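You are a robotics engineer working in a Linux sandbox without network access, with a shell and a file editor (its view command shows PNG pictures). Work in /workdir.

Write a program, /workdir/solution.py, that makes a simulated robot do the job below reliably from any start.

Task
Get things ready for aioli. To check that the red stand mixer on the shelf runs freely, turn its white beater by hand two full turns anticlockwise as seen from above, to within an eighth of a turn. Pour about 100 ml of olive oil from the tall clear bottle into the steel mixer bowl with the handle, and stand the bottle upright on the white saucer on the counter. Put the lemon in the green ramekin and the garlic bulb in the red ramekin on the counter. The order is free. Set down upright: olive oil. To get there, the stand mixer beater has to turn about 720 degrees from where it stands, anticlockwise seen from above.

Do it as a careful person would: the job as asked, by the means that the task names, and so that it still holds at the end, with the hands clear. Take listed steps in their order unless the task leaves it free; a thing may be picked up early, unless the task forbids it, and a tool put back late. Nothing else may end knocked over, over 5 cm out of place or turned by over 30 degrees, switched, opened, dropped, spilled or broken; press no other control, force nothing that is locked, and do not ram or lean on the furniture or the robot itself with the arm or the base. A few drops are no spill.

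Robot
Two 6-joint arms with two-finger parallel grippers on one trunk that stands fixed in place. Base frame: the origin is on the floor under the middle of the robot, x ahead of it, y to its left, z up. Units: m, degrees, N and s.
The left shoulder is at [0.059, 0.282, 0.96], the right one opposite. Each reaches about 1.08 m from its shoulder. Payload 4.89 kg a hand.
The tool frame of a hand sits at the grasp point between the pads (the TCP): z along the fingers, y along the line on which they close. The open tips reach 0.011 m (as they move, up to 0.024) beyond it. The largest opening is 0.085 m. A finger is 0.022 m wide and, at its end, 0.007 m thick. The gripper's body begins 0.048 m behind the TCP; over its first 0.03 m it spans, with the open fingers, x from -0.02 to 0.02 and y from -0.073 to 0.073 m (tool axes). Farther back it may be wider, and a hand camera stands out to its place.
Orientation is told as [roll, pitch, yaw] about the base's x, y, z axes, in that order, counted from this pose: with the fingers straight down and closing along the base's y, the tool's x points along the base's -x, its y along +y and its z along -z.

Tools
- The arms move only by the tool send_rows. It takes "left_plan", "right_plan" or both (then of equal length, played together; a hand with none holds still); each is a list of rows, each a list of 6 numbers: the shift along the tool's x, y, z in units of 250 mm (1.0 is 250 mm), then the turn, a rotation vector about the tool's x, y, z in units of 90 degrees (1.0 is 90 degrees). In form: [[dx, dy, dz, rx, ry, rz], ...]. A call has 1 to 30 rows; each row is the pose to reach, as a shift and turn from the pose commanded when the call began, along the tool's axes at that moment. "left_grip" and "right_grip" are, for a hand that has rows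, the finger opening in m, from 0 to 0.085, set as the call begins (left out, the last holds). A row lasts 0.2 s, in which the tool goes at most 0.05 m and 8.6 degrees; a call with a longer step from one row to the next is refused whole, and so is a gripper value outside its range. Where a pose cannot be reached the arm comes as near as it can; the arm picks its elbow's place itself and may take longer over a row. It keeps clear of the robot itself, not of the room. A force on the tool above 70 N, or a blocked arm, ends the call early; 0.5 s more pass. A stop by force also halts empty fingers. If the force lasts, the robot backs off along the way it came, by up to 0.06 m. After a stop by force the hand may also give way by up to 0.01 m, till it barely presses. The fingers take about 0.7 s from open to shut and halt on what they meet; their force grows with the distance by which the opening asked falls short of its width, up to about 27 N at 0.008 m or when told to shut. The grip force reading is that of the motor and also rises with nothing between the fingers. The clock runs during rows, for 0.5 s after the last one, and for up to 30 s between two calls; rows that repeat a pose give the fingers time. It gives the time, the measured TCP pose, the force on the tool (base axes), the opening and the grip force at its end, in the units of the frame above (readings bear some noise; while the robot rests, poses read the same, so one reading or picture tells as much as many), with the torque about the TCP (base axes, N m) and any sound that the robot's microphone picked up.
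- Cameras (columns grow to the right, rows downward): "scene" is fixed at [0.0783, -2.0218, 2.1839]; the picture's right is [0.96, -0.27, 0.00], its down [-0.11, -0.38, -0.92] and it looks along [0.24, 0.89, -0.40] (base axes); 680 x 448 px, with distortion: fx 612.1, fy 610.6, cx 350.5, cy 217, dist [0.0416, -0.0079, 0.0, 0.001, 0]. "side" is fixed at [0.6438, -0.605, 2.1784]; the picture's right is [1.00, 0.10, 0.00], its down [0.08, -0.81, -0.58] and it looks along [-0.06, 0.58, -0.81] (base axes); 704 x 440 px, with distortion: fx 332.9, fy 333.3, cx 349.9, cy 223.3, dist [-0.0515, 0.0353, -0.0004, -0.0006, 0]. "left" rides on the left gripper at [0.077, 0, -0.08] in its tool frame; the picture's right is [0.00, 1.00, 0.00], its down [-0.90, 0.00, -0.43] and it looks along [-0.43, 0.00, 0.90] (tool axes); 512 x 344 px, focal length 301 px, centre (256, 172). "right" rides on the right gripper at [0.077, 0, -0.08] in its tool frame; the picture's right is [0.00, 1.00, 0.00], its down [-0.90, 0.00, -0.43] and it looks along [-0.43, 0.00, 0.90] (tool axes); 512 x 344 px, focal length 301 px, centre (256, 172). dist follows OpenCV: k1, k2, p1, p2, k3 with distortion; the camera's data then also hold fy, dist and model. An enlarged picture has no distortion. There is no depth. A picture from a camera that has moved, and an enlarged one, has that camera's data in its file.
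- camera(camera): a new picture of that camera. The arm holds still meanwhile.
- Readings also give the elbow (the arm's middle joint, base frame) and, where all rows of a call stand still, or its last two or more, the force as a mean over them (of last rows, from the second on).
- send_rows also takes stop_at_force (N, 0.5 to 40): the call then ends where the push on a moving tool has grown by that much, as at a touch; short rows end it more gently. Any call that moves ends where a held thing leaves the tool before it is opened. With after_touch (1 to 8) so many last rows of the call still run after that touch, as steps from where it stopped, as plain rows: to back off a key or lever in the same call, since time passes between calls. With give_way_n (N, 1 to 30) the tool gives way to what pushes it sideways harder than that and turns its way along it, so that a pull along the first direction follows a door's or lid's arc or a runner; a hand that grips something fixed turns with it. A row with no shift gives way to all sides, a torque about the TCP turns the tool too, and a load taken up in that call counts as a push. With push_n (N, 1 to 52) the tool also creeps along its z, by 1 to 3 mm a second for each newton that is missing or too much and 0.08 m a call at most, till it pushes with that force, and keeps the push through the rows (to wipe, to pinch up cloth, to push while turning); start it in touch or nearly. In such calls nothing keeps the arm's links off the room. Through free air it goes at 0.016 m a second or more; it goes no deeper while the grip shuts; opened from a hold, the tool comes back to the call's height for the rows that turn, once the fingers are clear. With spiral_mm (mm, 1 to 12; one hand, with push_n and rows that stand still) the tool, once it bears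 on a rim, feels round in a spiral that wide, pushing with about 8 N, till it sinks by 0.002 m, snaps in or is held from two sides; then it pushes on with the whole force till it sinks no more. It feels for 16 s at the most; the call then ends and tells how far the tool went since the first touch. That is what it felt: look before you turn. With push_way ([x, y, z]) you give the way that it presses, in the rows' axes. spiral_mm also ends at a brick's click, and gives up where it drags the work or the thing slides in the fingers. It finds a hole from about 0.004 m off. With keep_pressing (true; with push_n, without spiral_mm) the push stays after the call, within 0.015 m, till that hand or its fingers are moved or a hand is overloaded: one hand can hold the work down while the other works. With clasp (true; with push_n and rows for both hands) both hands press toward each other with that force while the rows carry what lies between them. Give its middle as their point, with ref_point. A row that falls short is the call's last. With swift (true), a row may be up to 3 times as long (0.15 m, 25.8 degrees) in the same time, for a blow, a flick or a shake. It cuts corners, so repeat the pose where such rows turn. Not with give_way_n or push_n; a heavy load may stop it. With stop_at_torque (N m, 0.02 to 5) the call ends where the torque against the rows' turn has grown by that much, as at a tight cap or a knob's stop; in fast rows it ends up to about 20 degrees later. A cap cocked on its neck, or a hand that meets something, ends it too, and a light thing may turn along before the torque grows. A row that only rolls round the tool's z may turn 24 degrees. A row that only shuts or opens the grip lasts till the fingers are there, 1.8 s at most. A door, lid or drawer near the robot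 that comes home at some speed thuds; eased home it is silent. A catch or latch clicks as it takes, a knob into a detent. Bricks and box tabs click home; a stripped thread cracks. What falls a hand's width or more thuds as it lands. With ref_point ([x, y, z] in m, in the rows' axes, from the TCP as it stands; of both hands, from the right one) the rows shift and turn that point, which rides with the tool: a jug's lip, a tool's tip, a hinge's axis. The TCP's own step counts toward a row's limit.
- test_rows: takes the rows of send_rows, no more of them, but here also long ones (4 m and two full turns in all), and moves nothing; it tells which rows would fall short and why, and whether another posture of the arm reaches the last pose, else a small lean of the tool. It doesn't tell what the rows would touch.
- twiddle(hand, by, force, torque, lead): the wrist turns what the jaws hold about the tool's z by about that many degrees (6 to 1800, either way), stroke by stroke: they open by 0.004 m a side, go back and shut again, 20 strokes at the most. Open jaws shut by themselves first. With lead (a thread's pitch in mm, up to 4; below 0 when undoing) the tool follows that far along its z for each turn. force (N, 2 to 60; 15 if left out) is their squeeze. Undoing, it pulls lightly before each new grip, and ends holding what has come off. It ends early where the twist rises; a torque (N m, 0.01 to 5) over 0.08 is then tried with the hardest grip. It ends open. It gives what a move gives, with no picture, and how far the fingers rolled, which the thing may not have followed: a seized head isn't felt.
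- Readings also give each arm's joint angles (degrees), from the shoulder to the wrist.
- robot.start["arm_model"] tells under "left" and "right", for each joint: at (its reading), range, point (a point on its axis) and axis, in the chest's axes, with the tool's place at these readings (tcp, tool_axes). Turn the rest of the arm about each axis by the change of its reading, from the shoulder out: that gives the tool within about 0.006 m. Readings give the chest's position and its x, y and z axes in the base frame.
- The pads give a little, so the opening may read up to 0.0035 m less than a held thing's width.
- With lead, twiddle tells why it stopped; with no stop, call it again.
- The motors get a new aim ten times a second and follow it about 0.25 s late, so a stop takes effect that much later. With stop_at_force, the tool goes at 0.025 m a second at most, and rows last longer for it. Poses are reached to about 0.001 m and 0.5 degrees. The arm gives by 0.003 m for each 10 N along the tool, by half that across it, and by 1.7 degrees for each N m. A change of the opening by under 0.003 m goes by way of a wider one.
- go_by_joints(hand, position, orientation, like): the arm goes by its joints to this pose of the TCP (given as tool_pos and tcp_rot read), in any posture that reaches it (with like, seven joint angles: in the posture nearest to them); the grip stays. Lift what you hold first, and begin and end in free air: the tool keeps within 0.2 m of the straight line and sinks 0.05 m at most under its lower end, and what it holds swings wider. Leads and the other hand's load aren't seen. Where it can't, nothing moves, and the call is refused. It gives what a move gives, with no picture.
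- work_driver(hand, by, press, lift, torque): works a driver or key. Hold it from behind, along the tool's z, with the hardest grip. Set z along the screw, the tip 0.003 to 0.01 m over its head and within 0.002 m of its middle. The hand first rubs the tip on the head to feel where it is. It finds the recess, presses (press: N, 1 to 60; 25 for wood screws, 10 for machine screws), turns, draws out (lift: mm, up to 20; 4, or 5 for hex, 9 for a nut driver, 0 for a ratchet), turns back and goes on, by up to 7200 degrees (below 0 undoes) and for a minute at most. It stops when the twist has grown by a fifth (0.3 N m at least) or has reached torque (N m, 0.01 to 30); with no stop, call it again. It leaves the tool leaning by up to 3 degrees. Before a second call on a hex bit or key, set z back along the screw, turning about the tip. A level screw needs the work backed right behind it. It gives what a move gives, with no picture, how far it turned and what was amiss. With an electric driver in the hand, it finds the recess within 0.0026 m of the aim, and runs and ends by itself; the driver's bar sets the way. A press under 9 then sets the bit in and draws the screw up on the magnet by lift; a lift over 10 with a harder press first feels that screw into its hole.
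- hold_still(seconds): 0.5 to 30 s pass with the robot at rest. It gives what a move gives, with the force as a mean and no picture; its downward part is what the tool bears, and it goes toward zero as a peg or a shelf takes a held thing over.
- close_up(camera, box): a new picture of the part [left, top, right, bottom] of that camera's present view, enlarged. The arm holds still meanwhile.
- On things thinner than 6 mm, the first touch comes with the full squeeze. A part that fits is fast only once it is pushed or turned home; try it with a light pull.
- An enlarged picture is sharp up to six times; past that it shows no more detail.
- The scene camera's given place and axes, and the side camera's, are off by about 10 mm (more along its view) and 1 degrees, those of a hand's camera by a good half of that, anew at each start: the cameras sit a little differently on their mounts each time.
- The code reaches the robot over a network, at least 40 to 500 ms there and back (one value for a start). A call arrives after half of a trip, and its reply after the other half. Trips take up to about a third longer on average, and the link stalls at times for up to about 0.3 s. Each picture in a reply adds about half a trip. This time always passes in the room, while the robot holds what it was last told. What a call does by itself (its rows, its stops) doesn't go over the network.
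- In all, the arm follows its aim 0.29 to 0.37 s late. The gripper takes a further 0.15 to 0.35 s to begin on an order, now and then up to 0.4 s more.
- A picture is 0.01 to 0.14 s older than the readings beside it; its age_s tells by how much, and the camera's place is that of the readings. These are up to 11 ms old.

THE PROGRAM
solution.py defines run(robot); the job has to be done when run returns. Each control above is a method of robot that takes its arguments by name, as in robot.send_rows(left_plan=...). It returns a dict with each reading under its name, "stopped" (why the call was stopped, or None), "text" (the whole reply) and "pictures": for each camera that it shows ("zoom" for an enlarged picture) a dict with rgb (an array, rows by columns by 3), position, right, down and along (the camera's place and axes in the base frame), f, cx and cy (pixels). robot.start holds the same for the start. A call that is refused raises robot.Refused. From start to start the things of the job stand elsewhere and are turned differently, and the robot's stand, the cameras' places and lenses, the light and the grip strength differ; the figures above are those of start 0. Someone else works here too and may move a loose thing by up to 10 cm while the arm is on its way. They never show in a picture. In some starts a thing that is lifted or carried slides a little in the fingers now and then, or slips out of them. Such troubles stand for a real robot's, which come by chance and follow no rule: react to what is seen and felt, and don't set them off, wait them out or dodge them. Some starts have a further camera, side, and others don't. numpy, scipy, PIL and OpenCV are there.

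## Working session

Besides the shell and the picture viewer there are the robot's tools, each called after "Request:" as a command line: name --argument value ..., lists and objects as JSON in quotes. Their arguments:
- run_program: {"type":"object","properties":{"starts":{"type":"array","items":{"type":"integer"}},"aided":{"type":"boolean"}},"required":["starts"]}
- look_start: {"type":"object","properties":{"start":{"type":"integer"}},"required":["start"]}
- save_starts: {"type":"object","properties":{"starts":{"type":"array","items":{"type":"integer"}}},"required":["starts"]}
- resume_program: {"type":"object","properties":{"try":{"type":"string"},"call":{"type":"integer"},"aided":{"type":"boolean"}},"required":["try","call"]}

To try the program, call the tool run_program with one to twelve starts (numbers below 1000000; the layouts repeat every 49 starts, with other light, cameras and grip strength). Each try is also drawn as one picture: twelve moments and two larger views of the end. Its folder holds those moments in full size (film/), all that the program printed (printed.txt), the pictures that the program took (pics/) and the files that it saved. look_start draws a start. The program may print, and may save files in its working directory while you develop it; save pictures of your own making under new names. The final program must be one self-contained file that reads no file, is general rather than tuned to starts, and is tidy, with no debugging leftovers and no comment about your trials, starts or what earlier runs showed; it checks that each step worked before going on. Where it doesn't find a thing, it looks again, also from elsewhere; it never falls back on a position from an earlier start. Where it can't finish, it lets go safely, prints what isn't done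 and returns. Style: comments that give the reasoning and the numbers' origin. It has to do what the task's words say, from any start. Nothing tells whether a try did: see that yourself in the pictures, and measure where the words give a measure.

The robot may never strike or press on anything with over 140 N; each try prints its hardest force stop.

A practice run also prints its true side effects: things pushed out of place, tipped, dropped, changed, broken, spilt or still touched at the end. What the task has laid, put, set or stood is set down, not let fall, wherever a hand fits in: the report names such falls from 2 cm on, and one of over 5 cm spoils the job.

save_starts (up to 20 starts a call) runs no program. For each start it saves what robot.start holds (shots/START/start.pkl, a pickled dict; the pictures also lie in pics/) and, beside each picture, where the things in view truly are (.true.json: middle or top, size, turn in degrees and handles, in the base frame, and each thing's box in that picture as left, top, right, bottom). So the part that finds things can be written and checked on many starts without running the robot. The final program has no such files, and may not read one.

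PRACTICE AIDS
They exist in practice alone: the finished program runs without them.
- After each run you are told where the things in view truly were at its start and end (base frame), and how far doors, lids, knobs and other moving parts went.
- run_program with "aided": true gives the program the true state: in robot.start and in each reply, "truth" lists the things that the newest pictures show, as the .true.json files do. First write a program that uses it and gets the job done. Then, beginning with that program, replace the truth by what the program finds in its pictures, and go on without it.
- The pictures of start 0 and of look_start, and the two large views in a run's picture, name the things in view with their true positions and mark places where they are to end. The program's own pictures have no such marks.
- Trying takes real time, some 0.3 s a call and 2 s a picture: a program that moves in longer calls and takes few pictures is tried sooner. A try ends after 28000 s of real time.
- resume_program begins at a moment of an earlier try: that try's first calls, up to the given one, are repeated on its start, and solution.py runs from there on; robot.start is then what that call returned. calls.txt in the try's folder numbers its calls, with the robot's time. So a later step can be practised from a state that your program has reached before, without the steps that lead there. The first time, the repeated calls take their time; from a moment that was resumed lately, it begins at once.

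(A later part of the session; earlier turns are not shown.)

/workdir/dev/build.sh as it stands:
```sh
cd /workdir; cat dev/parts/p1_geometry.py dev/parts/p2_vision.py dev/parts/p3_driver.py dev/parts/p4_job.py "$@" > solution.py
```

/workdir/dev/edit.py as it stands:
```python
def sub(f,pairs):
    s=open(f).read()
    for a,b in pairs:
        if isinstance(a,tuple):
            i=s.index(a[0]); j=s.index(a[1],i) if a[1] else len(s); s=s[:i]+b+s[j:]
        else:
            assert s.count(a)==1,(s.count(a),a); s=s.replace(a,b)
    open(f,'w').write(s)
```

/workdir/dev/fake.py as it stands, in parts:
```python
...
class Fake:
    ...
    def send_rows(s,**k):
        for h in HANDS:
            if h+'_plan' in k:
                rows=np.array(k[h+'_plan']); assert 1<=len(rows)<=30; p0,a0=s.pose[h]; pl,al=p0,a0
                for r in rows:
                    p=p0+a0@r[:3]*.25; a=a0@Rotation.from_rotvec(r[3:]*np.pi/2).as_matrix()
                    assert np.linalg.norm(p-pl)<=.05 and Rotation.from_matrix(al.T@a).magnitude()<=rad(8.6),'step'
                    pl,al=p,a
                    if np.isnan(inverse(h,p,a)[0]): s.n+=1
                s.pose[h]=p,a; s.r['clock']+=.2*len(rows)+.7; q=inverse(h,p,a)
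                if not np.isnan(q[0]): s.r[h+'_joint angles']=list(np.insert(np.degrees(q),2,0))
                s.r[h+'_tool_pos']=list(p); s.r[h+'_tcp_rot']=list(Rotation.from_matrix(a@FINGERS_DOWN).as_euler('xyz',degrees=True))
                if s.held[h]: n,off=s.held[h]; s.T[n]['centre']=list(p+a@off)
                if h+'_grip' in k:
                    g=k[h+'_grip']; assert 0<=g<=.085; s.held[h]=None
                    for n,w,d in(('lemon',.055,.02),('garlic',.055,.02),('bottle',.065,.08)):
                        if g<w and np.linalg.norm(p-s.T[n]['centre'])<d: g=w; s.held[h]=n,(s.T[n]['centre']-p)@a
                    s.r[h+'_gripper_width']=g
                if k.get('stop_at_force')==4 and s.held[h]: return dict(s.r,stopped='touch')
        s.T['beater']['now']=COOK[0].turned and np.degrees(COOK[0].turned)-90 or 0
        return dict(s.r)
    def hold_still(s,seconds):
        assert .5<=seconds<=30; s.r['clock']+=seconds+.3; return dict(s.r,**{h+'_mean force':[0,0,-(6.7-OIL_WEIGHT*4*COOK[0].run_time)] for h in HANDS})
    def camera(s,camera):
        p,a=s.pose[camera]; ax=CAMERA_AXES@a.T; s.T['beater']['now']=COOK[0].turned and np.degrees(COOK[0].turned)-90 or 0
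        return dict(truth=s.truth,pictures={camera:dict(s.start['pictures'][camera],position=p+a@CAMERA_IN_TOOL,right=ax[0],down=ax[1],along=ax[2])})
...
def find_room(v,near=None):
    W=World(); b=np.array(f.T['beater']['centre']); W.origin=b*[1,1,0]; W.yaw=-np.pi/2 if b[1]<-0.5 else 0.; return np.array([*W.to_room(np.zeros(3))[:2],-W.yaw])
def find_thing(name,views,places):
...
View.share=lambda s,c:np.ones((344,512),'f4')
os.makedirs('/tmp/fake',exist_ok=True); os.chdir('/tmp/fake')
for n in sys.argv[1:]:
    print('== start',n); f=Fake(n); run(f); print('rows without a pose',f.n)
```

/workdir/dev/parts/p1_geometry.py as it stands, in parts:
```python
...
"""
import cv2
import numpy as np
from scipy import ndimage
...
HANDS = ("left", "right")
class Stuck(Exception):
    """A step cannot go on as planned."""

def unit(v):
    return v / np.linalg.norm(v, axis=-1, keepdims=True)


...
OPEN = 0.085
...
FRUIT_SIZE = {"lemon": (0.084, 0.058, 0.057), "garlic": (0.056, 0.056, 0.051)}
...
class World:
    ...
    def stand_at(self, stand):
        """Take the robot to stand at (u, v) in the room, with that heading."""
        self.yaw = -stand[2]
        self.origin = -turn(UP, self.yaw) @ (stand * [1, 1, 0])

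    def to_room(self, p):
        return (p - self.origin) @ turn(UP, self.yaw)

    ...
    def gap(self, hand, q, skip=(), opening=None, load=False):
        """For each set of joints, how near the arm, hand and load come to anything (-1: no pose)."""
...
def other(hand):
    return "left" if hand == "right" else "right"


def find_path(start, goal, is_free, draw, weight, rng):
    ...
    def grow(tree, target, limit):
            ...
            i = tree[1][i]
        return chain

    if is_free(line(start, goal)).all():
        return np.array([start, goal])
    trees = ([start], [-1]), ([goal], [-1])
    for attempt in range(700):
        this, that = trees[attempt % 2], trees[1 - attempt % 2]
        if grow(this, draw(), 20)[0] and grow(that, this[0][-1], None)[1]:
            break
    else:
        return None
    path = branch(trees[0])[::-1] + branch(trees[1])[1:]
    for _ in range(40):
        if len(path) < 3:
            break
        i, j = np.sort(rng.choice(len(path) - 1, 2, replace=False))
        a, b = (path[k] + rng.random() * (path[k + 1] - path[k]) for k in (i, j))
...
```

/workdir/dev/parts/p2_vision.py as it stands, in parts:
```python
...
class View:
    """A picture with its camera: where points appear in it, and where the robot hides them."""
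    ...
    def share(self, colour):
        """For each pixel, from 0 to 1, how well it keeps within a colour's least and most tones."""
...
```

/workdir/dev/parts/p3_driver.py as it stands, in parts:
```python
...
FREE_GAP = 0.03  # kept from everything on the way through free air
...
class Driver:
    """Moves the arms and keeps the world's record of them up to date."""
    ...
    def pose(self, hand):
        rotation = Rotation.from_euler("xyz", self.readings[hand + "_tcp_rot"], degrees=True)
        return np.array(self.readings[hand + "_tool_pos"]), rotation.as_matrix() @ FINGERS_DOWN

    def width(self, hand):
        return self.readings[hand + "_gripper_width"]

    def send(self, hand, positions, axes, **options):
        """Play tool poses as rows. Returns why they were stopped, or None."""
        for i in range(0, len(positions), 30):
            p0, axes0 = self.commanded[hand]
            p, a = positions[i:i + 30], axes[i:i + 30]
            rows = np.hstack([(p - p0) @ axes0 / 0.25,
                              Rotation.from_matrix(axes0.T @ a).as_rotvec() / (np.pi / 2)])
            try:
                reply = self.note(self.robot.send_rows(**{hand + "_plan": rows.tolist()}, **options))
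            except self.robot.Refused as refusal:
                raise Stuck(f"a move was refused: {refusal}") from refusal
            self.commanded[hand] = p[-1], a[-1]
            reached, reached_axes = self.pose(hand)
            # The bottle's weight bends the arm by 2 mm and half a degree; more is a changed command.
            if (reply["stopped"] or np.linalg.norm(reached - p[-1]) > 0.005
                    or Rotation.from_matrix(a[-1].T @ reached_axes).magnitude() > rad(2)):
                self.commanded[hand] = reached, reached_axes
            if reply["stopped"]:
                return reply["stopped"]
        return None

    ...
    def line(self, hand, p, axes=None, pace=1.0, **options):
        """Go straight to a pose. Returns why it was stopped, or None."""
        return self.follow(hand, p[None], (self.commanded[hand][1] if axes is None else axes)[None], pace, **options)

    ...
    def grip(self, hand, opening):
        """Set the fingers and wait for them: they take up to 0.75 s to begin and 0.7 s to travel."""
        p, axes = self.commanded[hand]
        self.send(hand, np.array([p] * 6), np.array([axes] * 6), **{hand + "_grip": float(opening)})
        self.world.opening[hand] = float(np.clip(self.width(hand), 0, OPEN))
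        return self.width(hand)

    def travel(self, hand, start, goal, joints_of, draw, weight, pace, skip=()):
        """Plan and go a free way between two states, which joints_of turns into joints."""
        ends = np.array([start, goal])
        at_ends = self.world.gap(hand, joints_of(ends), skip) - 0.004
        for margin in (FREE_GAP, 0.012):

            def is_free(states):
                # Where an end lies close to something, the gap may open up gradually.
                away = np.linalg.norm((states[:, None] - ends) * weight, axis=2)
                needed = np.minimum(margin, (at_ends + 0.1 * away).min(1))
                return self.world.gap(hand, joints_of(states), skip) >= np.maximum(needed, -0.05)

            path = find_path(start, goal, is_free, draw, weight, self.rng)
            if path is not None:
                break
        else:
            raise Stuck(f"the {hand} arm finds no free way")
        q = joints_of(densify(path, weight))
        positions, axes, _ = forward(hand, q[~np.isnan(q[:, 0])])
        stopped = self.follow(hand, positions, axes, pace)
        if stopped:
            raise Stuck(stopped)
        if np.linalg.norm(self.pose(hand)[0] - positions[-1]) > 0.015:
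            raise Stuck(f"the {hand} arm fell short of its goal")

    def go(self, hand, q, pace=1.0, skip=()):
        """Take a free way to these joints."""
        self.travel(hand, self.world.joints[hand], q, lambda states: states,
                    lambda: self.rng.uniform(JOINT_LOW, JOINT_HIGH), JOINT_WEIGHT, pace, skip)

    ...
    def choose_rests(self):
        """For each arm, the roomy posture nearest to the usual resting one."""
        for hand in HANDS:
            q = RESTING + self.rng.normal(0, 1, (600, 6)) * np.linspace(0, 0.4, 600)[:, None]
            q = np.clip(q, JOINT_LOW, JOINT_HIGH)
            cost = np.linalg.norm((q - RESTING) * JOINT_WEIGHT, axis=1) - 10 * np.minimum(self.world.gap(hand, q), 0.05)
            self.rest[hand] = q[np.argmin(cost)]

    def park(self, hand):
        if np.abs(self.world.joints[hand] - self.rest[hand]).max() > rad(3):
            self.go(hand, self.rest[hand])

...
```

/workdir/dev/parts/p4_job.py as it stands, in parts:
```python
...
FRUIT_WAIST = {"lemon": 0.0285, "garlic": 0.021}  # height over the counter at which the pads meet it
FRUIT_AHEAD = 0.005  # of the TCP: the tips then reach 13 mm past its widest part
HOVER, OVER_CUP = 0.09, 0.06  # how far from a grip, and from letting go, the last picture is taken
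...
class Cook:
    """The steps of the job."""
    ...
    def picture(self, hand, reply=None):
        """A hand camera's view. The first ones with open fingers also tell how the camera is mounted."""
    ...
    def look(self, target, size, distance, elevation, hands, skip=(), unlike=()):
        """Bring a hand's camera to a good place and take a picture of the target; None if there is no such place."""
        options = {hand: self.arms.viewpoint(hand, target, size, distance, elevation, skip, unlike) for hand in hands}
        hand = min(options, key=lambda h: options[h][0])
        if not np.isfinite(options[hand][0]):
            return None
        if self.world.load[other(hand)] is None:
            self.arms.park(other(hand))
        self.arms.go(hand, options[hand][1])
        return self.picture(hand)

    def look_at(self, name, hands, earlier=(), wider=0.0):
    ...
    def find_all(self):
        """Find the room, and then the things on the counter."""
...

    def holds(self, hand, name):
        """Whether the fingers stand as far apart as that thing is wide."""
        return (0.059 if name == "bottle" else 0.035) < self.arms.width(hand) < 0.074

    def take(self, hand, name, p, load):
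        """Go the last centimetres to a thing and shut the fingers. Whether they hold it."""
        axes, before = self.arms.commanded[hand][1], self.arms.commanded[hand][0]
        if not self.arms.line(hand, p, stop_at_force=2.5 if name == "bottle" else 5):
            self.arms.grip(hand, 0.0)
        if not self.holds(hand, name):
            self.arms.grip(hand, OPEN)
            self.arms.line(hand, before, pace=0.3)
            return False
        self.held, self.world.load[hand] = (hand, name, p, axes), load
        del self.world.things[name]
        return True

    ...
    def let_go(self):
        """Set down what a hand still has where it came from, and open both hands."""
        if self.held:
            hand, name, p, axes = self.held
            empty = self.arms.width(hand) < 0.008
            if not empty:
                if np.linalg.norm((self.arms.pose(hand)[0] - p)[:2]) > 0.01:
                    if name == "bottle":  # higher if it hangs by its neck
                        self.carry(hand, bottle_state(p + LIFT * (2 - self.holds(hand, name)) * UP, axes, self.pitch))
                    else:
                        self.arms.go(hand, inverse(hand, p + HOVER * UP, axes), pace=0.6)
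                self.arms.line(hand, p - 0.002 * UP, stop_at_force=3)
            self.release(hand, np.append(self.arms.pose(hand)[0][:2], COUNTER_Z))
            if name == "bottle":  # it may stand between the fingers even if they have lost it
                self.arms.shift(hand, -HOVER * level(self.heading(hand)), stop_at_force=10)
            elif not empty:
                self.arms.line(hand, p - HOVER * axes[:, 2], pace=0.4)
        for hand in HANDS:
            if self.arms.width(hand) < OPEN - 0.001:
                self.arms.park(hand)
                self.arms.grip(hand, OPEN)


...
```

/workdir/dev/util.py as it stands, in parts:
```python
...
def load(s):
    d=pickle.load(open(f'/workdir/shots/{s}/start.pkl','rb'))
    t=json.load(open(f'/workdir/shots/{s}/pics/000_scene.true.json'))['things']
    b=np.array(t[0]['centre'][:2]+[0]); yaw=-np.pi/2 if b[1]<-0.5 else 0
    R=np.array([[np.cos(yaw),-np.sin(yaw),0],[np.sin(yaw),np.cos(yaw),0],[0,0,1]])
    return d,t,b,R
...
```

```bash
cd /workdir; sed -n 70,84p runs/012_start9/calls.txt | cut -c1-400; sed -n 60,80p runs/012_start9/log.txt | cut -c1-200
```

```text
70 239.1 s camera
71 243.5 s send_rows
72 243.8 s camera
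73 246.5 s send_rows
74 249.9 s send_rows
75 252.7 s send_rows
76 255.3 s send_rows
77 261.3 s send_rows
78 261.6 s camera
79 264.0 s send_rows
80 266.5 s send_rows
81 269.3 s send_rows
82 271.6 s send_rows
83 273.7 s send_rows
84 274.0 s camera
362s c113 p32   find bottle 1 489 0.65 [ 0.346  0.585  0.87  -0.36 ] err 0
371s c116 p32 take ('left', 'bottle', True, 0.0675)
404s c118 p32 weigh (array([ 0.  ,  6.65, 30.  ]), np.float64(3.8), 0.0675)
418s c122 p33   find bowl 1 9 0.73 [0.445 0.791 0.87  0.074] err 5
418s c122 p33   find bowl 1 489 0.73 [0.445 0.791 0.87  0.074] err 5
435s c125 p33 weigh (array([4.  , 6.62, 5.  ]), np.float64(3.59), 0.0675)
441s c126 p33 weigh (array([9.9 , 6.31, 5.  ]), np.float64(3.71), 0.0675)
447s c127 p33 weigh (array([15.7 ,  6.24,  5.  ]), np.float64(3.4), 0.0675)
452s c128 p33 weigh (array([21.21,  6.  ,  4.62]), np.float64(3.45), 0.0675)
487s c130 p33 weigh (array([24.3 ,  5.84, 30.  ]), np.float64(3.74), 0.0675)
494s c132 p33 weigh (array([26.28,  5.83,  0.95]), np.float64(3.73), 0.0675)
514s c134 p33 weigh (array([27.6 ,  5.81, 15.  ]), np.float64(3.63), 0.0675)
527s c138 p34   find saucer 1 9 0.78 [ 0.307  0.274  0.87  -2.103] err 4
527s c138 p34   find saucer 1 489 0.78 [0.307 0.274 0.87  0.934] err 4
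536s c140 p34 stopped stopped in row 4 (left hand): the force on the tool changed by as much as was asked; the commanded p
538s c141 p34 release ('left', array([0.309, 0.279, 0.969]), array([-0.297, -0.824, -0.483]))
555s c147 p36   find bottle 2 9 0.82 [ 0.307  0.273  0.883 -0.949] err 2
555s c147 p36   find bottle 2 489 0.82 [ 0.307  0.273  0.883 -0.949] err 2
559s c148 p36 end real 2685
```

View /workdir/runs/012_start9/film.png

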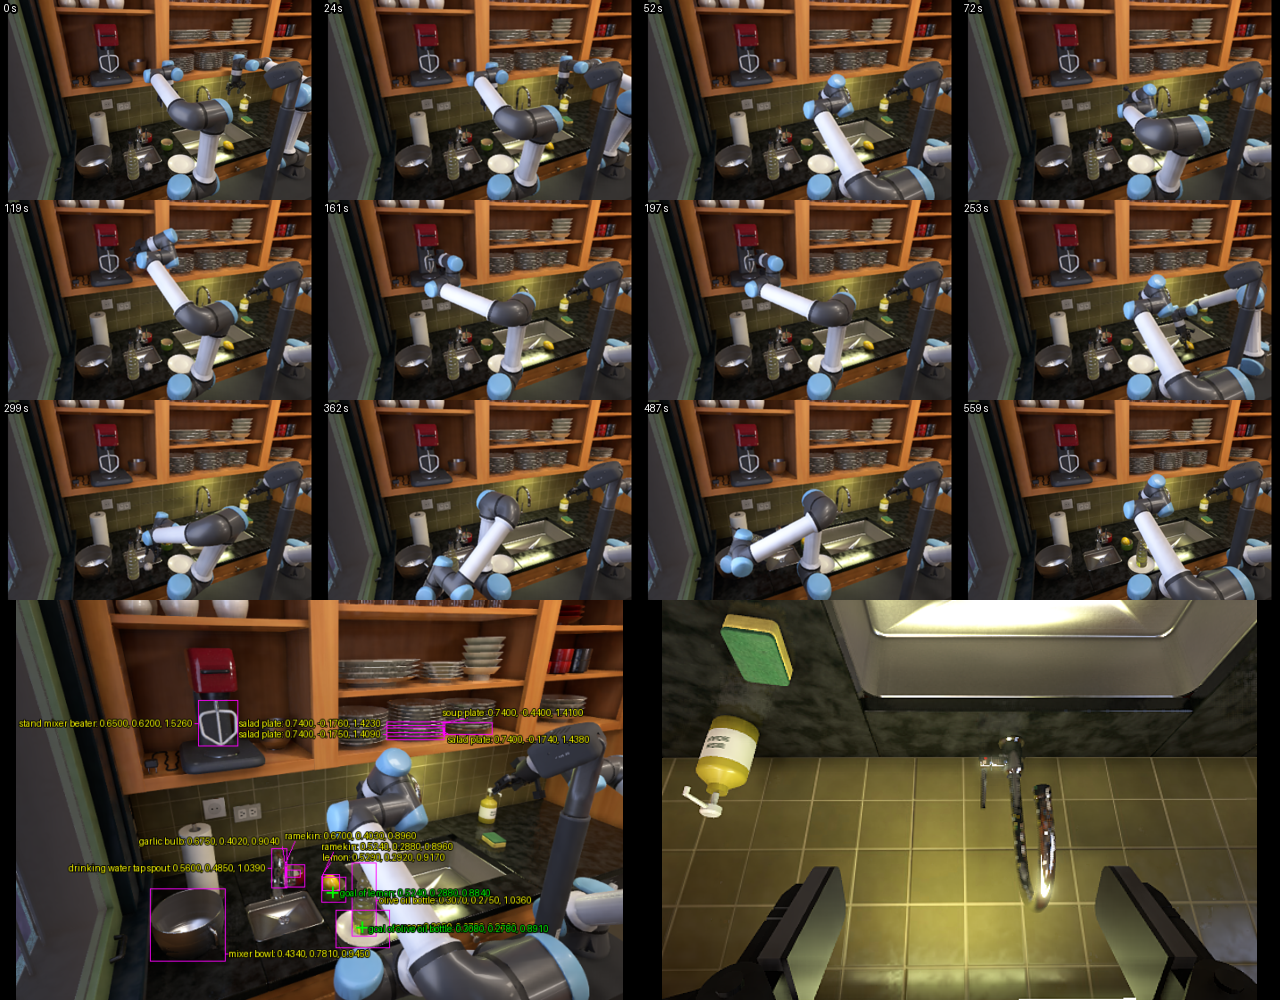

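```bash
cd /workdir; cat > solution.py <<'EOF'
import numpy as np
def run(robot):
    h='right'
    print(robot.start['right_tool_pos'],robot.start['right_tcp_rot'],robot.start['right_gripper_width'])
    for g in (0.070,0.066,0.062,0.0585,0.055,0.0515):
        r=robot.send_rows(right_plan=[[0]*6]*6,right_grip=g)
        print(g,r['right_gripper_width'],r['right_finger_force'],r['right_wrist_force'],r['right_ft_torque'],r['stopped'])
    r=robot.hold_still(seconds=3)
    print(r['text'])
    robot.camera(camera='right')
    r=robot.send_rows(right_plan=[[0]*6]*6,right_grip=0.085)
    for g in (0.070,0.062,0.055,0.048,0.04):
        r=robot.send_rows(left_plan=[[0]*6]*6,left_grip=g)
        print('empty',g,r['left_gripper_width'],r['left_finger_force'])
EOF
```

```text
(no output)
```

Request:
resume_program --try "012_start9" --call 74

```text
start 9: the program ran to its end; ended at 284 s after 14 calls; force stops 0; side effects: none; picture: runs/013_start9/film.png
truly, at the start (base frame, m): stand mixer beater middle [0.65, 0.62, 1.526], turned to 0.0 degrees (shut 0.0, open 180.0); olive oil bottle middle [0.346, 0.585, 1.022], turned 177.0 degrees; mixer bowl middle [0.434, 0.781, 0.945], turned -149.0 degrees; saucer middle [0.308, 0.278, 0.882], turned 81.0 degrees; lemon middle [0.336, -0.129, 0.898], turned 24.0 degrees; ramekin middle [0.523, 0.288, 0.896], turned -30.0 degrees; garlic bulb middle [0.37, 0.484, 0.896], turned -82.0 degrees; ramekin middle [0.67, 0.403, 0.896], turned -65.0 degrees; drinking water tap spout middle [0.56, 0.485, 1.039], turned to 0.0 degrees (shut 0.0, open 60.0); mixer tap spout middle [0.774, -0.17, 1.14], turned to 0.0 degrees (shut 0.0, open 60.0); salad plate middle [0.74, -0.175, 1.409], turned -90.0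 degrees; salad plate middle [0.74, -0.176, 1.423], turned -90.0 degrees; salad plate middle [0.74, -0.174, 1.438], turned -90.0 degrees; soup plate middle [0.74, -0.44, 1.41], turned -90.0 degrees; salad plate middle [0.74, -0.175, 1.452], turned -90.0 degrees; drinking water tap lever middle [0.604, 0.425, 0.939], turned to 0.0 degrees (shut 0.0, open 40.0)
truly, at the end (base frame, m): stand mixer beater middle [0.65, 0.62, 1.526], turned to 720.6 degrees (shut 0.0, open 180.0); olive oil bottle middle [0.346, 0.585, 1.022], turned 177.0 degrees; mixer bowl middle [0.434, 0.781, 0.945], turned -149.0 degrees; saucer middle [0.308, 0.278, 0.882], turned 81.0 degrees; lemon middle [0.337, -0.131, 0.898], turned 24.0 degrees; ramekin middle [0.523, 0.288, 0.896], turned -30.0 degrees; garlic bulb middle [0.37, 0.484, 0.896], turned -82.0 degrees; ramekin middle [0.67, 0.403, 0.896], turned -65.0 degrees; drinking water tap spout middle [0.56, 0.485, 1.039], turned to 0.0 degrees (shut 0.0, open 60.0)
truly, parts that move: stand mixer beater turns from 0 (shut) to 180 (open) degrees: 0 at the start, 0 to 720.6 on the way, 720.6 at the end; drinking water tap spout turns from 0 (shut) to 60 (open) degrees: 0 at the start, 0 to 0 on the way, 0 at the end; mixer tap spout turns from 0 (shut) to 60 (open) degrees: 0 at the start, 0 to 0 on the way, 0 at the end; drinking water tap lever turns from 0 (shut) to 40 (open) degrees: 0 at the start, 0 to 0 on the way, 0 at the end; stand mixer head turns from 0 (shut) to 50 (open) degrees: -0 at the start, -0 to -0 on the way, -0 at the end; stand mixer speed dial turns from 0 (shut) to 120 (open) degrees: 0 at the start, 0 to 0 on the way, 0 at the end
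[0.3436, -0.1281, 0.9038] [0.0, 29.7, 23.8] 0.0852
0.07 0.07 0.1 [-0.2, 1.0, -0.1] [-0.01, -0.02, 0.01] None
0.066 0.0659 0.1 [-0.5, 0.4, 0.4] [0.0, 0.04, 0.0] None
0.062 0.0618 0.1 [-0.7, 0.3, -0.5] [-0.01, 0.01, -0.02] None
0.0585 0.0592 0.3 [0.1, 0.8, 0.7] [0.0, -0.04, 0.02] None
0.055 0.0564 3.9 [1.3, 0.7, 0.7] [0.0, 0.0, -0.02] None
0.0515 0.0546 13.5 [0.6, -0.6, 3.1] [0.0, 0.02, 0.04] None
clock: 267.6
left_tool_pos: [0.3366, 0.2857, 1.276]
left_tcp_rot: [-0.1, -40.2, -0.1]
left_wrist_force: [0.4, 0.1, -0.8]
left_mean force: [-0.03, 0.06, 0.14]
left_ft_torque: [-0.01, 0.05, 0.04]
left_gripper_width: 0.0854
left_finger_force: 0.0
left_joint angles: [-0.2, -48.2, 0.0, 115.2, 107.1, 89.7, -0.2]
left_elbow: [-0.2574, 0.4119, 1.24]
right_tool_pos: [0.3441, -0.1279, 0.9042]
right_tcp_rot: [-0.1, 29.7, 23.7]
right_wrist_force: [-0.7, -0.2, 3.1]
right_mean force: [-0.4, -0.17, 3.09]
right_ft_torque: [-0.02, 0.0, -0.01]
right_gripper_width: 0.0546
right_finger_force: 13.6
right_joint angles: [25.9, 11.7, 0.0, 111.0, 93.1, 89.0, 1.9]
right_elbow: [0.1338, -0.3774, 1.3765]
chest position: [-0.0001, 0.0, 0.9601]
chest axes: [[1.0, 0.0, 0.0], [0.0, 1.0, 0.0], [0.0, 0.0, 1.0]]
empty 0.07 0.0704 0.0
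empty 0.062 0.0625 0.0
empty 0.055 0.0551 0.0
empty 0.048 0.0483 0.1
empty 0.04 0.0405 0.0
```

```bash
cd /workdir; cat > solution.py <<'EOF'
import numpy as np
def run(robot):
    for g in (0.054,0.051,0.048,0.045,0.042,0.03,0.0):
        r=robot.send_rows(right_plan=[[0]*6]*7,right_grip=g)
        print(g,r['right_gripper_width'],r['right_finger_force'],r['right_wrist_force'],r['stopped'],[l for l in r['text'].splitlines() if not l.startswith(('left','right','chest','clock'))])
    r=robot.send_rows(right_plan=[[0]*6]*6,right_grip=0.085)
    r=robot.send_rows(left_plan=[[0]*6]*7,left_grip=0.0)
    print(r['left_gripper_width'],r['left_finger_force'])
EOF
```

```text
(no output)
```

Request:
resume_program --try "012_start9" --call 74

```text
start 9: the program ran to its end; ended at 275 s after 9 calls; force stops 0; side effects: lemon broken; picture: runs/014_start9/film.png
truly, at the start (base frame, m): stand mixer beater middle [0.65, 0.62, 1.526], turned to 0.0 degrees (shut 0.0, open 180.0); olive oil bottle middle [0.346, 0.585, 1.022], turned 177.0 degrees; mixer bowl middle [0.434, 0.781, 0.945], turned -149.0 degrees; saucer middle [0.308, 0.278, 0.882], turned 81.0 degrees; lemon middle [0.336, -0.129, 0.898], turned 24.0 degrees; ramekin middle [0.523, 0.288, 0.896], turned -30.0 degrees; garlic bulb middle [0.37, 0.484, 0.896], turned -82.0 degrees; ramekin middle [0.67, 0.403, 0.896], turned -65.0 degrees; drinking water tap spout middle [0.56, 0.485, 1.039], turned to 0.0 degrees (shut 0.0, open 60.0); mixer tap spout middle [0.774, -0.17, 1.14], turned to 0.0 degrees (shut 0.0, open 60.0); salad plate middle [0.74, -0.175, 1.409], turned -90.0 degrees; salad plate middle [0.74, -0.176, 1.423], turned -90.0 degrees; salad plate middle [0.74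, -0.174, 1.438], turned -90.0 degrees; soup plate middle [0.74, -0.44, 1.41], turned -90.0 degrees; salad plate middle [0.74, -0.175, 1.452], turned -90.0 degrees; drinking water tap lever middle [0.604, 0.425, 0.939], turned to 0.0 degrees (shut 0.0, open 40.0)
truly, at the end (base frame, m): stand mixer beater middle [0.65, 0.62, 1.526], turned to 720.6 degrees (shut 0.0, open 180.0); olive oil bottle middle [0.346, 0.585, 1.022], turned 177.0 degrees; mixer bowl middle [0.434, 0.781, 0.945], turned -149.0 degrees; saucer middle [0.308, 0.278, 0.882], turned 81.0 degrees; lemon middle [0.336, -0.13, 0.898], turned 24.0 degrees; ramekin middle [0.523, 0.288, 0.896], turned -30.0 degrees; garlic bulb middle [0.37, 0.484, 0.896], turned -82.0 degrees; ramekin middle [0.67, 0.403, 0.896], turned -65.0 degrees; drinking water tap spout middle [0.56, 0.485, 1.039], turned to 0.0 degrees (shut 0.0, open 60.0)
truly, parts that move: stand mixer beater turns from 0 (shut) to 180 (open) degrees: 0 at the start, 0 to 720.6 on the way, 720.6 at the end; drinking water tap spout turns from 0 (shut) to 60 (open) degrees: 0 at the start, 0 to 0 on the way, 0 at the end; mixer tap spout turns from 0 (shut) to 60 (open) degrees: 0 at the start, 0 to 0 on the way, 0 at the end; drinking water tap lever turns from 0 (shut) to 40 (open) degrees: 0 at the start, 0 to 0 on the way, 0 at the end
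0.054 0.056 6.0 [0.2, 1.0, 0.5] None []
0.051 0.0547 13.8 [-0.4, 0.3, 4.2] None []
0.048 0.0534 21.6 [-0.8, -0.7, 4.3] None []
0.045 0.0514 26.3 [1.3, -1.9, 1.8] None []
0.042 0.0499 33.3 [1.0, 0.9, 4.1] None []
0.03 0.0479 35.5 [-0.4, 0.1, 7.0] None []
0.0 0.0479 35.1 [-0.9, -0.6, 7.3] None []
0.0 32.2
```

```bash
cd /workdir/dev; python3 - <<'EOF'
from edit import sub
sub('parts/p3_driver.py',[
('''    def send(self, hand, positions, axes, **options):''','''    def squeeze(self, hand):
        """The fingers' force on what is between them. Shut on nothing, the motor reads high too."""
        return self.readings[hand + "_finger_force"] * (self.width(hand) > 0.008)

    def send(self, hand, positions, axes, **options):'''),
])
sub('parts/p4_job.py',[
('''FRUIT_AHEAD = 0.005''','''# A lemon bruises from some 22 N on, and weighs 1 N. Each 3 mm less of opening (the least change that
# the fingers make directly) add some 8 N, so steps up to the first force over this stay well between.
FRUIT_SQUEEZE, SQUEEZE_STEP = 7.0, 0.0031
FRUIT_AHEAD = 0.005'''),
(('    def holds(self, hand, name):','        if not self.holds(hand, name):\n            self.arms.grip(hand, OPEN)'),
'''    def holds(self, hand, name):
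        """Whether the fingers press on something as wide as that thing."""
        return self.arms.squeeze(hand) > 2 and (0.059 if name == "bottle" else 0.04) < self.arms.width(hand) < 0.074

    def take(self, hand, name, p, load):
        """Go the last centimetres to a thing and grip it: the bottle hard, a fruit gently. Whether it is held."""
        axes, before = self.arms.commanded[hand][1], self.arms.commanded[hand][0]
        if not self.arms.line(hand, p, stop_at_force=2.5 if name == "bottle" else 5):
            for opening in [0.0] if name == "bottle" else np.arange(FRUIT_SIZE[name][1] + 0.001, 0.04, -SQUEEZE_STEP):
                self.arms.grip(hand, opening)
                if self.arms.squeeze(hand) > FRUIT_SQUEEZE:
                    break
'''),
('''            empty = self.arms.width(hand) < 0.008
''','''            empty = self.arms.squeeze(hand) < 1
'''),
])
EOF
sh build.sh; export OMP_NUM_THREADS=1; cat > first.py <<'EOF'
import sys,pickle,numpy as np,time
exec(open('/workdir/solution.py').read())
np.set_printoptions(precision=3,suppress=True,linewidth=200)
import util
for f in sys.argv[1:]:
    st=pickle.load(open(f,'rb')); st=st.get('start',st) if 'log' in st else st
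    class R: start=st
    c=Cook(R); W=c.world
    fixed=[View(p,W) for k,p in st['pictures'].items() if k not in HANDS]
    views=[c.picture(h,st) for h in HANDS]
    stand=find_room(fixed+views); W.stand_at(stand); print(f,W.origin,np.degrees(W.yaw))
    for h in HANDS: print(h,np.degrees(W.joints[h]),c.arms.pose(h)[0],W.gap(h,W.joints[h]),W.gap(h,W.joints[h],('unknown',)))
    c.arms.choose_rests()
    for h in HANDS: print('rest',h,np.degrees(c.arms.rest[h]),W.gap(h,c.arms.rest[h]))
    pickle.dump(stand,open('/tmp/stand.pkl','wb'))
EOF
python3 - ../runs/012_start14/views.pkl < first.py; python3 -c "
import util; d,t,b,R=util.load(14); print(b)"
```

```text
../runs/012_start14/views.pkl [0.804 0.223 0.   ] -0.8101958777912731
left [ 0.5 -3.8 80.9 77.1 90.   0.5] [0.513 0.282 1.229] 0.00879823806240905 0.00879823806240905
right [ 0.5 -3.8 80.9 77.1 90.   0.5] [ 0.513 -0.282  1.23 ] 0.04357966950041409 0.06845941800954483
rest left [-13.287 -63.985  99.886 126.571  76.656  -7.846] 0.04850776081192541
rest right [  0. -48. 115. 107.  90.   0.] 0.06845941800954475
[0.8  0.27 0.  ]
```

View /workdir/runs/012_start14/film.png

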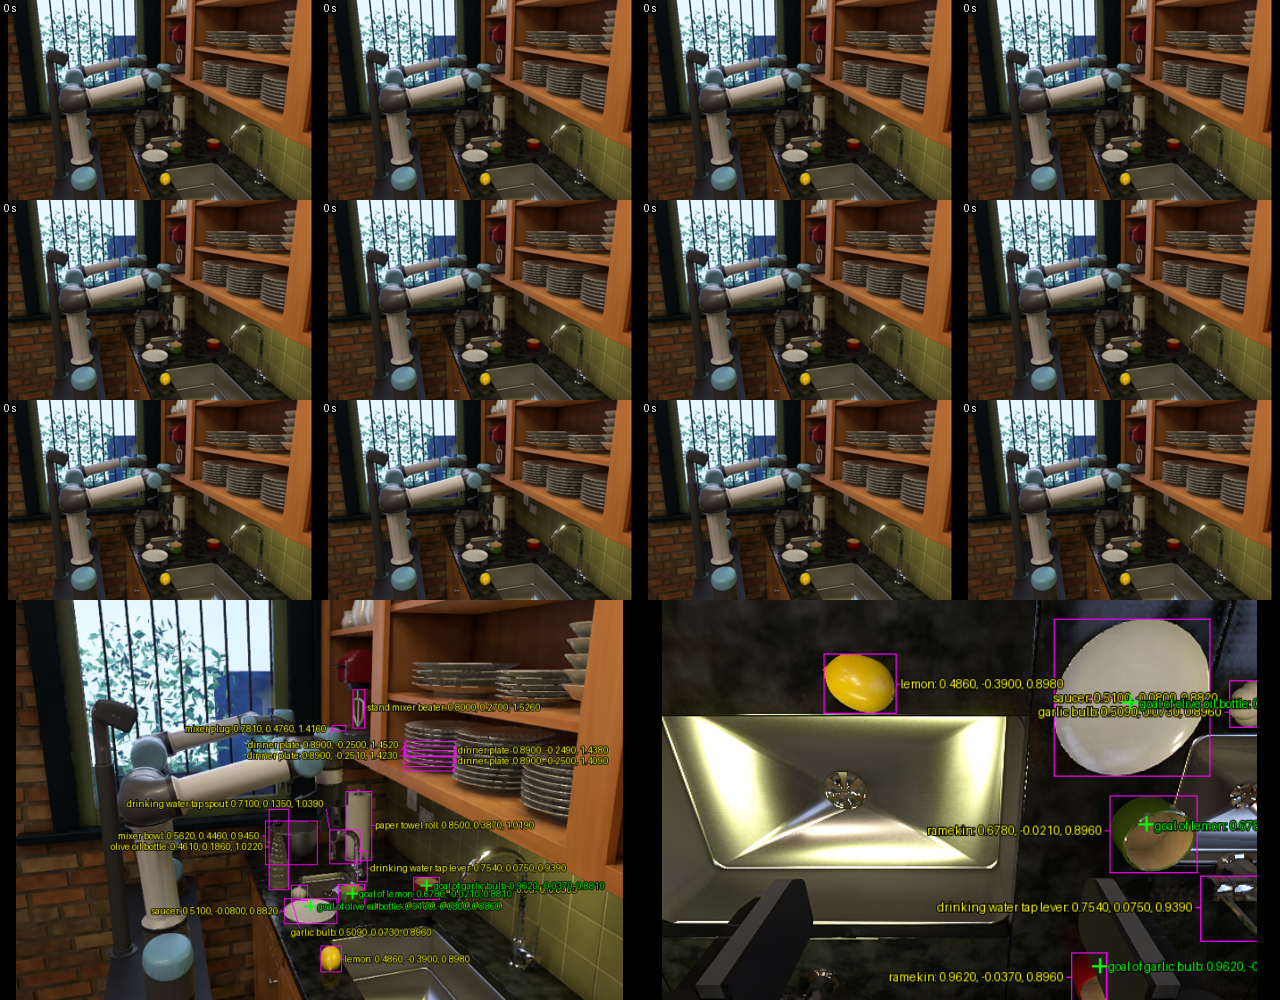

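```bash
cd /workdir/dev; export OMP_NUM_THREADS=1; cat > /tmp/d.py <<'EOF'
import sys,pickle,numpy as np,time
exec(open('/workdir/solution.py').read())
np.set_printoptions(precision=3,suppress=True,linewidth=200)
st=pickle.load(open('/workdir/runs/012_start14/views.pkl','rb'))['start']
class R: start=st
c=Cook(R); W=c.world; stand=pickle.load(open('/tmp/stand.pkl','rb')); W.stand_at(stand)
c.arms.choose_rests()
q0=W.joints['left']; q1=c.arms.rest['left']
print(np.degrees(q1))
t=np.linspace(0,1,15)[:,None]; print(W.gap('left',q0+t*(q1-q0)))
for j in range(6):
    d=np.zeros(6); d[j]=1; print(j,W.gap('left',q0+np.array([-.3,-.2,-.1,-.03,.03,.1,.2,.3])[:,None]*d))
c.arms.follow=lambda *a,**k:'ok'
for i in range(5):
    t0=time.time()
    try: c.arms.go('left',q1)
    except Stuck as e: print(e,time.time()-t0)
EOF
python3 - < /tmp/d.py
```

```text
[-13.287 -63.985  99.886 126.571  76.656  -7.846]
[ 0.009  0.004 -0.    -0.003 -0.004 -0.004 -0.003 -0.     0.003  0.008  0.015  0.022  0.03   0.039  0.049]
0 [-0.095 -0.061 -0.026 -0.002  0.019  0.023  0.02   0.017]
1 [ 0.01   0.009  0.009  0.009  0.009 -0.004 -0.053 -0.105]
2 [ 0.009  0.009  0.009  0.009  0.009 -0.005 -0.051 -0.094]
3 [0.009 0.009 0.009 0.009 0.009 0.009 0.009 0.009]
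4 [0.009 0.009 0.009 0.009 0.009 0.009 0.009 0.009]
5 [0.009 0.009 0.009 0.009 0.009 0.009 0.009 0.009]
the left arm finds no free way 5.642519235610962
the left arm finds no free way 5.430159330368042
the left arm finds no free way 5.423251628875732
the left arm finds no free way 4.923709154129028
the left arm finds no free way 4.811061143875122
```

```bash
cd /workdir/dev; export OMP_NUM_THREADS=1; python3 - <<'EOF'
from edit import sub
sub('parts/p1_geometry.py',[
('''def unit(v):''','''class NoWay(Stuck):
    """No free way to a goal was found, so nothing has moved."""


def unit(v):'''),
('''        if grow(this, draw(), 20)[0] and grow(that, this[0][-1], None)[1]:
''','''        # Narrow ways mostly run near the straight one, so the draws are pulled toward it by a random share.
        straight = start + rng.random() * (goal - start)
        if grow(this, straight + rng.random() * (draw() - straight), 20)[0] and grow(that, this[0][-1], None)[1]:
'''),
])
sub('parts/p3_driver.py',[
('for margin in (FREE_GAP, 0.012):','for margin in (FREE_GAP, 0.015, 0.006):'),
('''raise Stuck(f"the {hand} arm finds no free way")''','''raise NoWay(f"the {hand} arm finds no free way")'''),
])
sub('parts/p4_job.py',[
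('''        hand = min(options, key=lambda h: options[h][0])
        if not np.isfinite(options[hand][0]):
            return None
        if self.world.load[other(hand)] is None:
            self.arms.park(other(hand))
        self.arms.go(hand, options[hand][1])
        return self.picture(hand)
''','''        for hand in sorted((h for h in hands if np.isfinite(options[h][0])), key=lambda h: options[h][0]):
            with contextlib.suppress(NoWay):
                if self.world.load[other(hand)] is None:
                    self.arms.park(other(hand))
                self.arms.go(hand, options[hand][1])
                return self.picture(hand)
        return None
'''),
])
sub('parts/p1_geometry.py',[('import cv2\n','import contextlib\n\nimport cv2\n')])
sub('fake.py',[
("s.r[h+'_gripper_width']=g","s.r[h+'_gripper_width']=g; s.r[h+'_finger_force']=10*bool(s.held[h])"),
("W.yaw=-np.pi/2 if b[1]<-0.5 else 0.; return np.array([*W.to_room(np.zeros(3))[:2],-W.yaw])","W.yaw=-np.pi/2 if b[1]<-0.5 else 0.; return np.array([*W.to_room(np.zeros(3))[:2],-W.yaw])+np.random.normal(0,1,3)*[.022,.022,.02]*(1 if near is None else .2)"),
("    print('== start',n); f=Fake(n); run(f); print('rows without a pose',f.n)","""    f=Fake(n); t0=time.time()
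    if os.environ.get('FIRST'):
        try: c=Cook(f); c.find_all(); r=c.world.surveyed
        except Stuck as e: r=e
        print(n,r,f.n,round(time.time()-t0),FAIL,flush=True)
    else: print('== start',n); run(f); print('rows without a pose',f.n,round(time.time()-t0),FAIL,flush=True)
    FAIL.clear()"""),
("os.makedirs('/tmp/fake'","""import time
FAIL=[]; _fp=find_path
def find_path(*a):
    r=_fp(*a)
    if r is None: FAIL.append('x')
    return r
_tr=Driver.travel
def tr(s,*a,**k):
    try: _tr(s,*a,**k)
    except NoWay: FAIL.append('NOWAY'); raise
    if FAIL and FAIL[-1]=='x': FAIL.append('ok')
Driver.travel=tr
os.makedirs('/tmp/fake'"""),
])
EOF
sh build.sh; python3 - < /tmp/d.py; (FIRST=1 python3 - $(seq 0 2 48) < fake.py > /tmp/f0.txt 2>&1 &  FIRST=1 python3 - $(seq 1 2 47) < fake.py > /tmp/f1.txt 2>&1; wait); cat /tmp/f0.txt /tmp/f1.txt | sort -n | tr -d "'" | tr '\n' ';'
```

```text
[-13.287 -63.985  99.886 126.571  76.656  -7.846]
[ 0.009  0.004 -0.    -0.003 -0.004 -0.004 -0.003 -0.     0.003  0.008  0.015  0.022  0.03   0.039  0.049]
0 [-0.095 -0.061 -0.026 -0.002  0.019  0.023  0.02   0.017]
1 [ 0.01   0.009  0.009  0.009  0.009 -0.004 -0.053 -0.105]
2 [ 0.009  0.009  0.009  0.009  0.009 -0.005 -0.051 -0.094]
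3 [0.009 0.009 0.009 0.009 0.009 0.009 0.009 0.009]
4 [0.009 0.009 0.009 0.009 0.009 0.009 0.009 0.009]
5 [0.009 0.009 0.009 0.009 0.009 0.009 0.009 0.009]
ok 5.488864421844482
ok 4.83899188041687
ok 5.116894245147705
ok 4.777677774429321
ok 4.908369541168213
0 True 0 3 [];1 True 0 3 [];2 True 0 2 [];3 True 0 2 [];4 True 0 10 [x, ok, x, ok, x, ok];5 True 0 2 [];6 True 0 3 [];7 True 0 3 [];8 True 14 17 [x, x, ok, x, x, ok, x, x, ok];9 True 0 3 [];10 True 0 2 [];11 True 0 2 [];12 True 0 3 [];13 True 0 3 [];14 True 0 7 [x, ok, x, ok];15 True 0 3 [];16 True 0 4 [];17 True 0 2 [];18 True 0 3 [];19 True 0 3 [];20 True 0 3 [];21 True 0 3 [];22 True 0 2 [];23 True 0 4 [];24 True 0 2 [];25 True 0 2 [];26 True 0 2 [];27 True 0 2 [];28 True 0 3 [];29 True 0 2 [];30 True 0 3 [];31 True 0 2 [];32 True 0 2 [];33 True 0 2 [];34 True 0 2 [];35 True 0 3 [];36 True 0 3 [];37 True 0 3 [];38 True 0 3 [];39 True 0 3 [];40 True 0 3 [];41 True 0 2 [];42 True 0 3 [];43 True 0 3 [];44 True 0 2 [];45 True 0 3 [];46 True 0 137 [x, ok, x, x, x, NOWAY, x, x, x, NOWAY, x, x, x, NOWAY, x, x, x, NOWAY, x, x, x, NOWAY, x, x, x, NOWAY, x, x, x, NOWAY, x, x, x, NOWAY, x, x, x, NOWAY, x, x, x, NOWAY, x, x, x, NOWAY, x, x, x, NOWAY, x, x, x, NOWAY, x, x, x, NOWAY, x, x, x, NOWAY];47 True 0 2 [];48 True 0 4 [];
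```

```bash
cd /workdir/dev; export OMP_NUM_THREADS=1; cat > /tmp/d.py <<'EOF'
import sys,pickle,numpy as np,time,util
exec(open('/workdir/solution.py').read())
np.set_printoptions(precision=3,suppress=True,linewidth=200)
for n in range(49):
    st,t,b,Rm=util.load(n)
    class R: start=st
    c=Cook(R); W=c.world; W.origin=b; W.yaw=-np.pi/2 if b[1]<-0.5 else 0.
    W.doubt=0; g=[float(W.gap(h,W.joints[h],('unknown',))) for h in HANDS]
    if min(g)<0.075 or c.arms.pose('left')[0][2]<1.2: print(n,W.to_room(np.zeros(3))[:2],np.degrees(W.yaw),np.round(g,3),c.arms.pose('left')[0],np.degrees(W.joints['left']))
EOF
python3 - < /tmp/d.py
```

```text
0 [-0.85 -0.27] 0.0 [0.068 0.068] [0.513 0.282 1.23 ] [ 0.5 -3.8 80.9 77.1 90.   0.5]
1 [-0.85 -0.27] 0.0 [0.068 0.068] [0.513 0.282 1.23 ] [ 0.5 -3.8 80.9 77.1 90.   0.5]
2 [-0.8  -0.32] 0.0 [0.068 0.068] [0.513 0.282 1.23 ] [ 0.5 -3.8 80.9 77.1 90.   0.5]
3 [-0.85 -0.32] 0.0 [0.068 0.068] [0.513 0.282 1.229] [ 0.5 -3.8 80.9 77.1 90.   0.5]
4 [-0.8  -0.27] 0.0 [0.068 0.068] [0.513 0.282 1.23 ] [ 0.5 -3.8 80.9 77.1 90.   0.5]
5 [-0.8  -0.27] 0.0 [0.068 0.068] [0.513 0.282 1.23 ] [ 0.5 -3.8 80.9 77.1 90.   0.5]
6 [-0.8  -0.27] 0.0 [0.068 0.068] [0.513 0.282 1.23 ] [ 0.5 -3.8 80.9 77.1 90.   0.5]
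7 [-0.85 -0.27] 0.0 [0.068 0.068] [0.513 0.282 1.23 ] [ 0.5 -3.8 80.9 77.1 90.   0.5]
8 [-0.8  -0.27] 0.0 [0.068 0.068] [0.513 0.282 1.23 ] [ 0.5 -3.8 80.9 77.1 90.   0.5]
9 [-0.65 -0.62] 0.0 [0.011 0.011] [0.513 0.282 1.229] [ 0.5 -3.8 80.9 77.1 90.   0.5]
10 [-0.8  -0.27] 0.0 [0.068 0.068] [0.513 0.282 1.23 ] [ 0.5 -3.8 80.9 77.1 90.   0.5]
11 [-0.85 -0.32] 0.0 [0.068 0.068] [0.513 0.282 1.229] [ 0.5 -3.8 80.9 77.1 90.   0.5]
12 [-0.85 -0.27] 0.0 [0.068 0.068] [0.513 0.282 1.23 ] [ 0.5 -3.8 80.9 77.1 90.   0.5]
13 [-0.8  -0.27] 0.0 [0.068 0.068] [0.513 0.282 1.23 ] [ 0.5 -3.8 80.9 77.1 90.   0.5]
14 [-0.8  -0.27] 0.0 [0.068 0.068] [0.513 0.282 1.229] [ 0.5 -3.8 80.9 77.1 90.   0.5]
15 [-0.8  -0.27] 0.0 [0.068 0.068] [0.513 0.282 1.23 ] [ 0.5 -3.8 80.9 77.1 90.   0.5]
16 [-0.8  -0.27] 0.0 [0.068 0.068] [0.513 0.282 1.23 ] [ 0.5 -3.8 80.9 77.1 90.   0.5]
17 [-0.8  -0.32] 0.0 [0.068 0.068] [0.513 0.282 1.23 ] [ 0.5 -3.8 80.9 77.1 90.   0.5]
18 [-0.75 -0.42] 0.0 [0.068 0.068] [0.513 0.282 1.23 ] [ 0.5 -3.8 80.9 77.1 90.   0.5]
19 [-0.8  -0.27] 0.0 [0.068 0.068] [0.513 0.282 1.23 ] [ 0.5 -3.8 80.9 77.1 90.   0.5]
20 [-0.75 -0.27] 0.0 [0.068 0.068] [0.513 0.282 1.23 ] [ 0.5 -3.8 80.9 77.1 90.   0.5]
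21 [-0.85 -0.32] 0.0 [0.068 0.068] [0.513 0.282 1.23 ] [ 0.5 -3.8 80.9 77.1 90.   0.5]
22 [-0.75 -0.32] 0.0 [0.068 0.068] [0.513 0.282 1.23 ] [ 0.5 -3.8 80.9 77.1 90.   0.5]
23 [-0.75 -0.27] 0.0 [0.068 0.068] [0.328 0.286 0.964] [  0.  -28.6 137.5 108.9  89.9   0. ]
24 [-0.85 -0.32] 0.0 [0.068 0.068] [0.513 0.282 1.23 ] [ 0.5 -3.8 80.9 77.1 90.   0.5]
25 [-0.85 -0.27] 0.0 [0.068 0.068] [0.513 0.282 1.23 ] [ 0.5 -3.8 80.9 77.1 90.   0.5]
26 [-0.75 -0.27] 0.0 [0.068 0.068] [0.513 0.282 1.23 ] [ 0.5 -3.8 80.9 77.1 90.   0.5]
27 [-0.75 -0.27] 0.0 [0.068 0.068] [0.513 0.282 1.23 ] [ 0.5 -3.8 80.9 77.1 90.   0.5]
28 [-0.8  -0.27] 0.0 [0.068 0.068] [0.513 0.282 1.23 ] [ 0.5 -3.8 80.9 77.1 90.   0.5]
29 [-0.85 -0.32] 0.0 [0.068 0.068] [0.513 0.282 1.23 ] [ 0.5 -3.8 80.9 77.1 90.   0.5]
30 [-0.75 -0.27] 0.0 [0.068 0.068] [0.513 0.282 1.23 ] [ 0.5 -3.8 80.9 77.1 90.   0.5]
31 [-0.8  -0.27] 0.0 [0.068 0.068] [0.513 0.282 1.23 ] [ 0.5 -3.8 80.9 77.1 90.   0.5]
32 [-0.8  -0.27] 0.0 [0.068 0.068] [0.513 0.282 1.229] [ 0.5 -3.8 80.9 77.1 90.   0.5]
33 [-0.8  -0.27] 0.0 [0.068 0.068] [0.513 0.282 1.23 ] [ 0.5 -3.8 80.9 77.1 90.   0.5]
34 [-0.85 -0.32] 0.0 [0.068 0.068] [0.513 0.282 1.23 ] [ 0.5 -3.8 80.9 77.1 90.   0.5]
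35 [-1.   -0.67] -90.0 [0.068 0.068] [0.513 0.282 1.229] [ 0.5 -3.8 80.9 77.1 90.   0.5]
36 [-0.75 -0.27] 0.0 [0.068 0.068] [0.513 0.282 1.23 ] [ 0.5 -3.8 80.9 77.1 90.   0.5]
37 [-0.8  -0.27] 0.0 [0.068 0.068] [0.513 0.282 1.23 ] [ 0.5 -3.8 80.9 77.1 90.   0.5]
38 [-0.75 -0.32] 0.0 [0.068 0.068] [0.512 0.282 1.229] [ 0.5 -3.9 81.  77.1 90.   0.5]
39 [-0.8  -0.32] 0.0 [0.068 0.068] [0.513 0.282 1.23 ] [ 0.5 -3.8 80.9 77.1 90.   0.5]
40 [-0.85 -0.32] 0.0 [0.068 0.068] [0.513 0.282 1.23 ] [ 0.5 -3.8 80.9 77.1 90.   0.5]
41 [-0.75 -0.32] 0.0 [0.068 0.068] [0.513 0.282 1.23 ] [ 0.5 -3.8 80.9 77.1 90.   0.5]
42 [-0.85 -0.27] 0.0 [0.068 0.068] [0.513 0.282 1.229] [ 0.5 -3.8 80.9 77.1 90.   0.5]
43 [-0.8  -0.27] 0.0 [0.068 0.068] [0.513 0.282 1.23 ] [ 0.5 -3.8 80.9 77.1 90.   0.5]
44 [-0.85 -0.32] 0.0 [0.068 0.068] [0.513 0.282 1.23 ] [ 0.5 -3.8 80.9 77.1 90.   0.5]
45 [-0.8  -0.27] 0.0 [0.068 0.068] [0.513 0.282 1.23 ] [ 0.5 -3.8 80.9 77.1 90.   0.5]
46 [-0.8  -0.27] 0.0 [0.068 0.068] [0.513 0.282 1.23 ] [ 0.5 -3.8 80.9 77.1 90.   0.5]
47 [-0.85 -0.32] 0.0 [0.068 0.068] [0.513 0.282 1.229] [ 0.5 -3.8 80.9 77.1 90.   0.5]
48 [-0.85 -0.27] 0.0 [0.068 0.068] [0.513 0.282 1.229] [ 0.5 -3.8 80.9 77.1 90.   0.5]
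```

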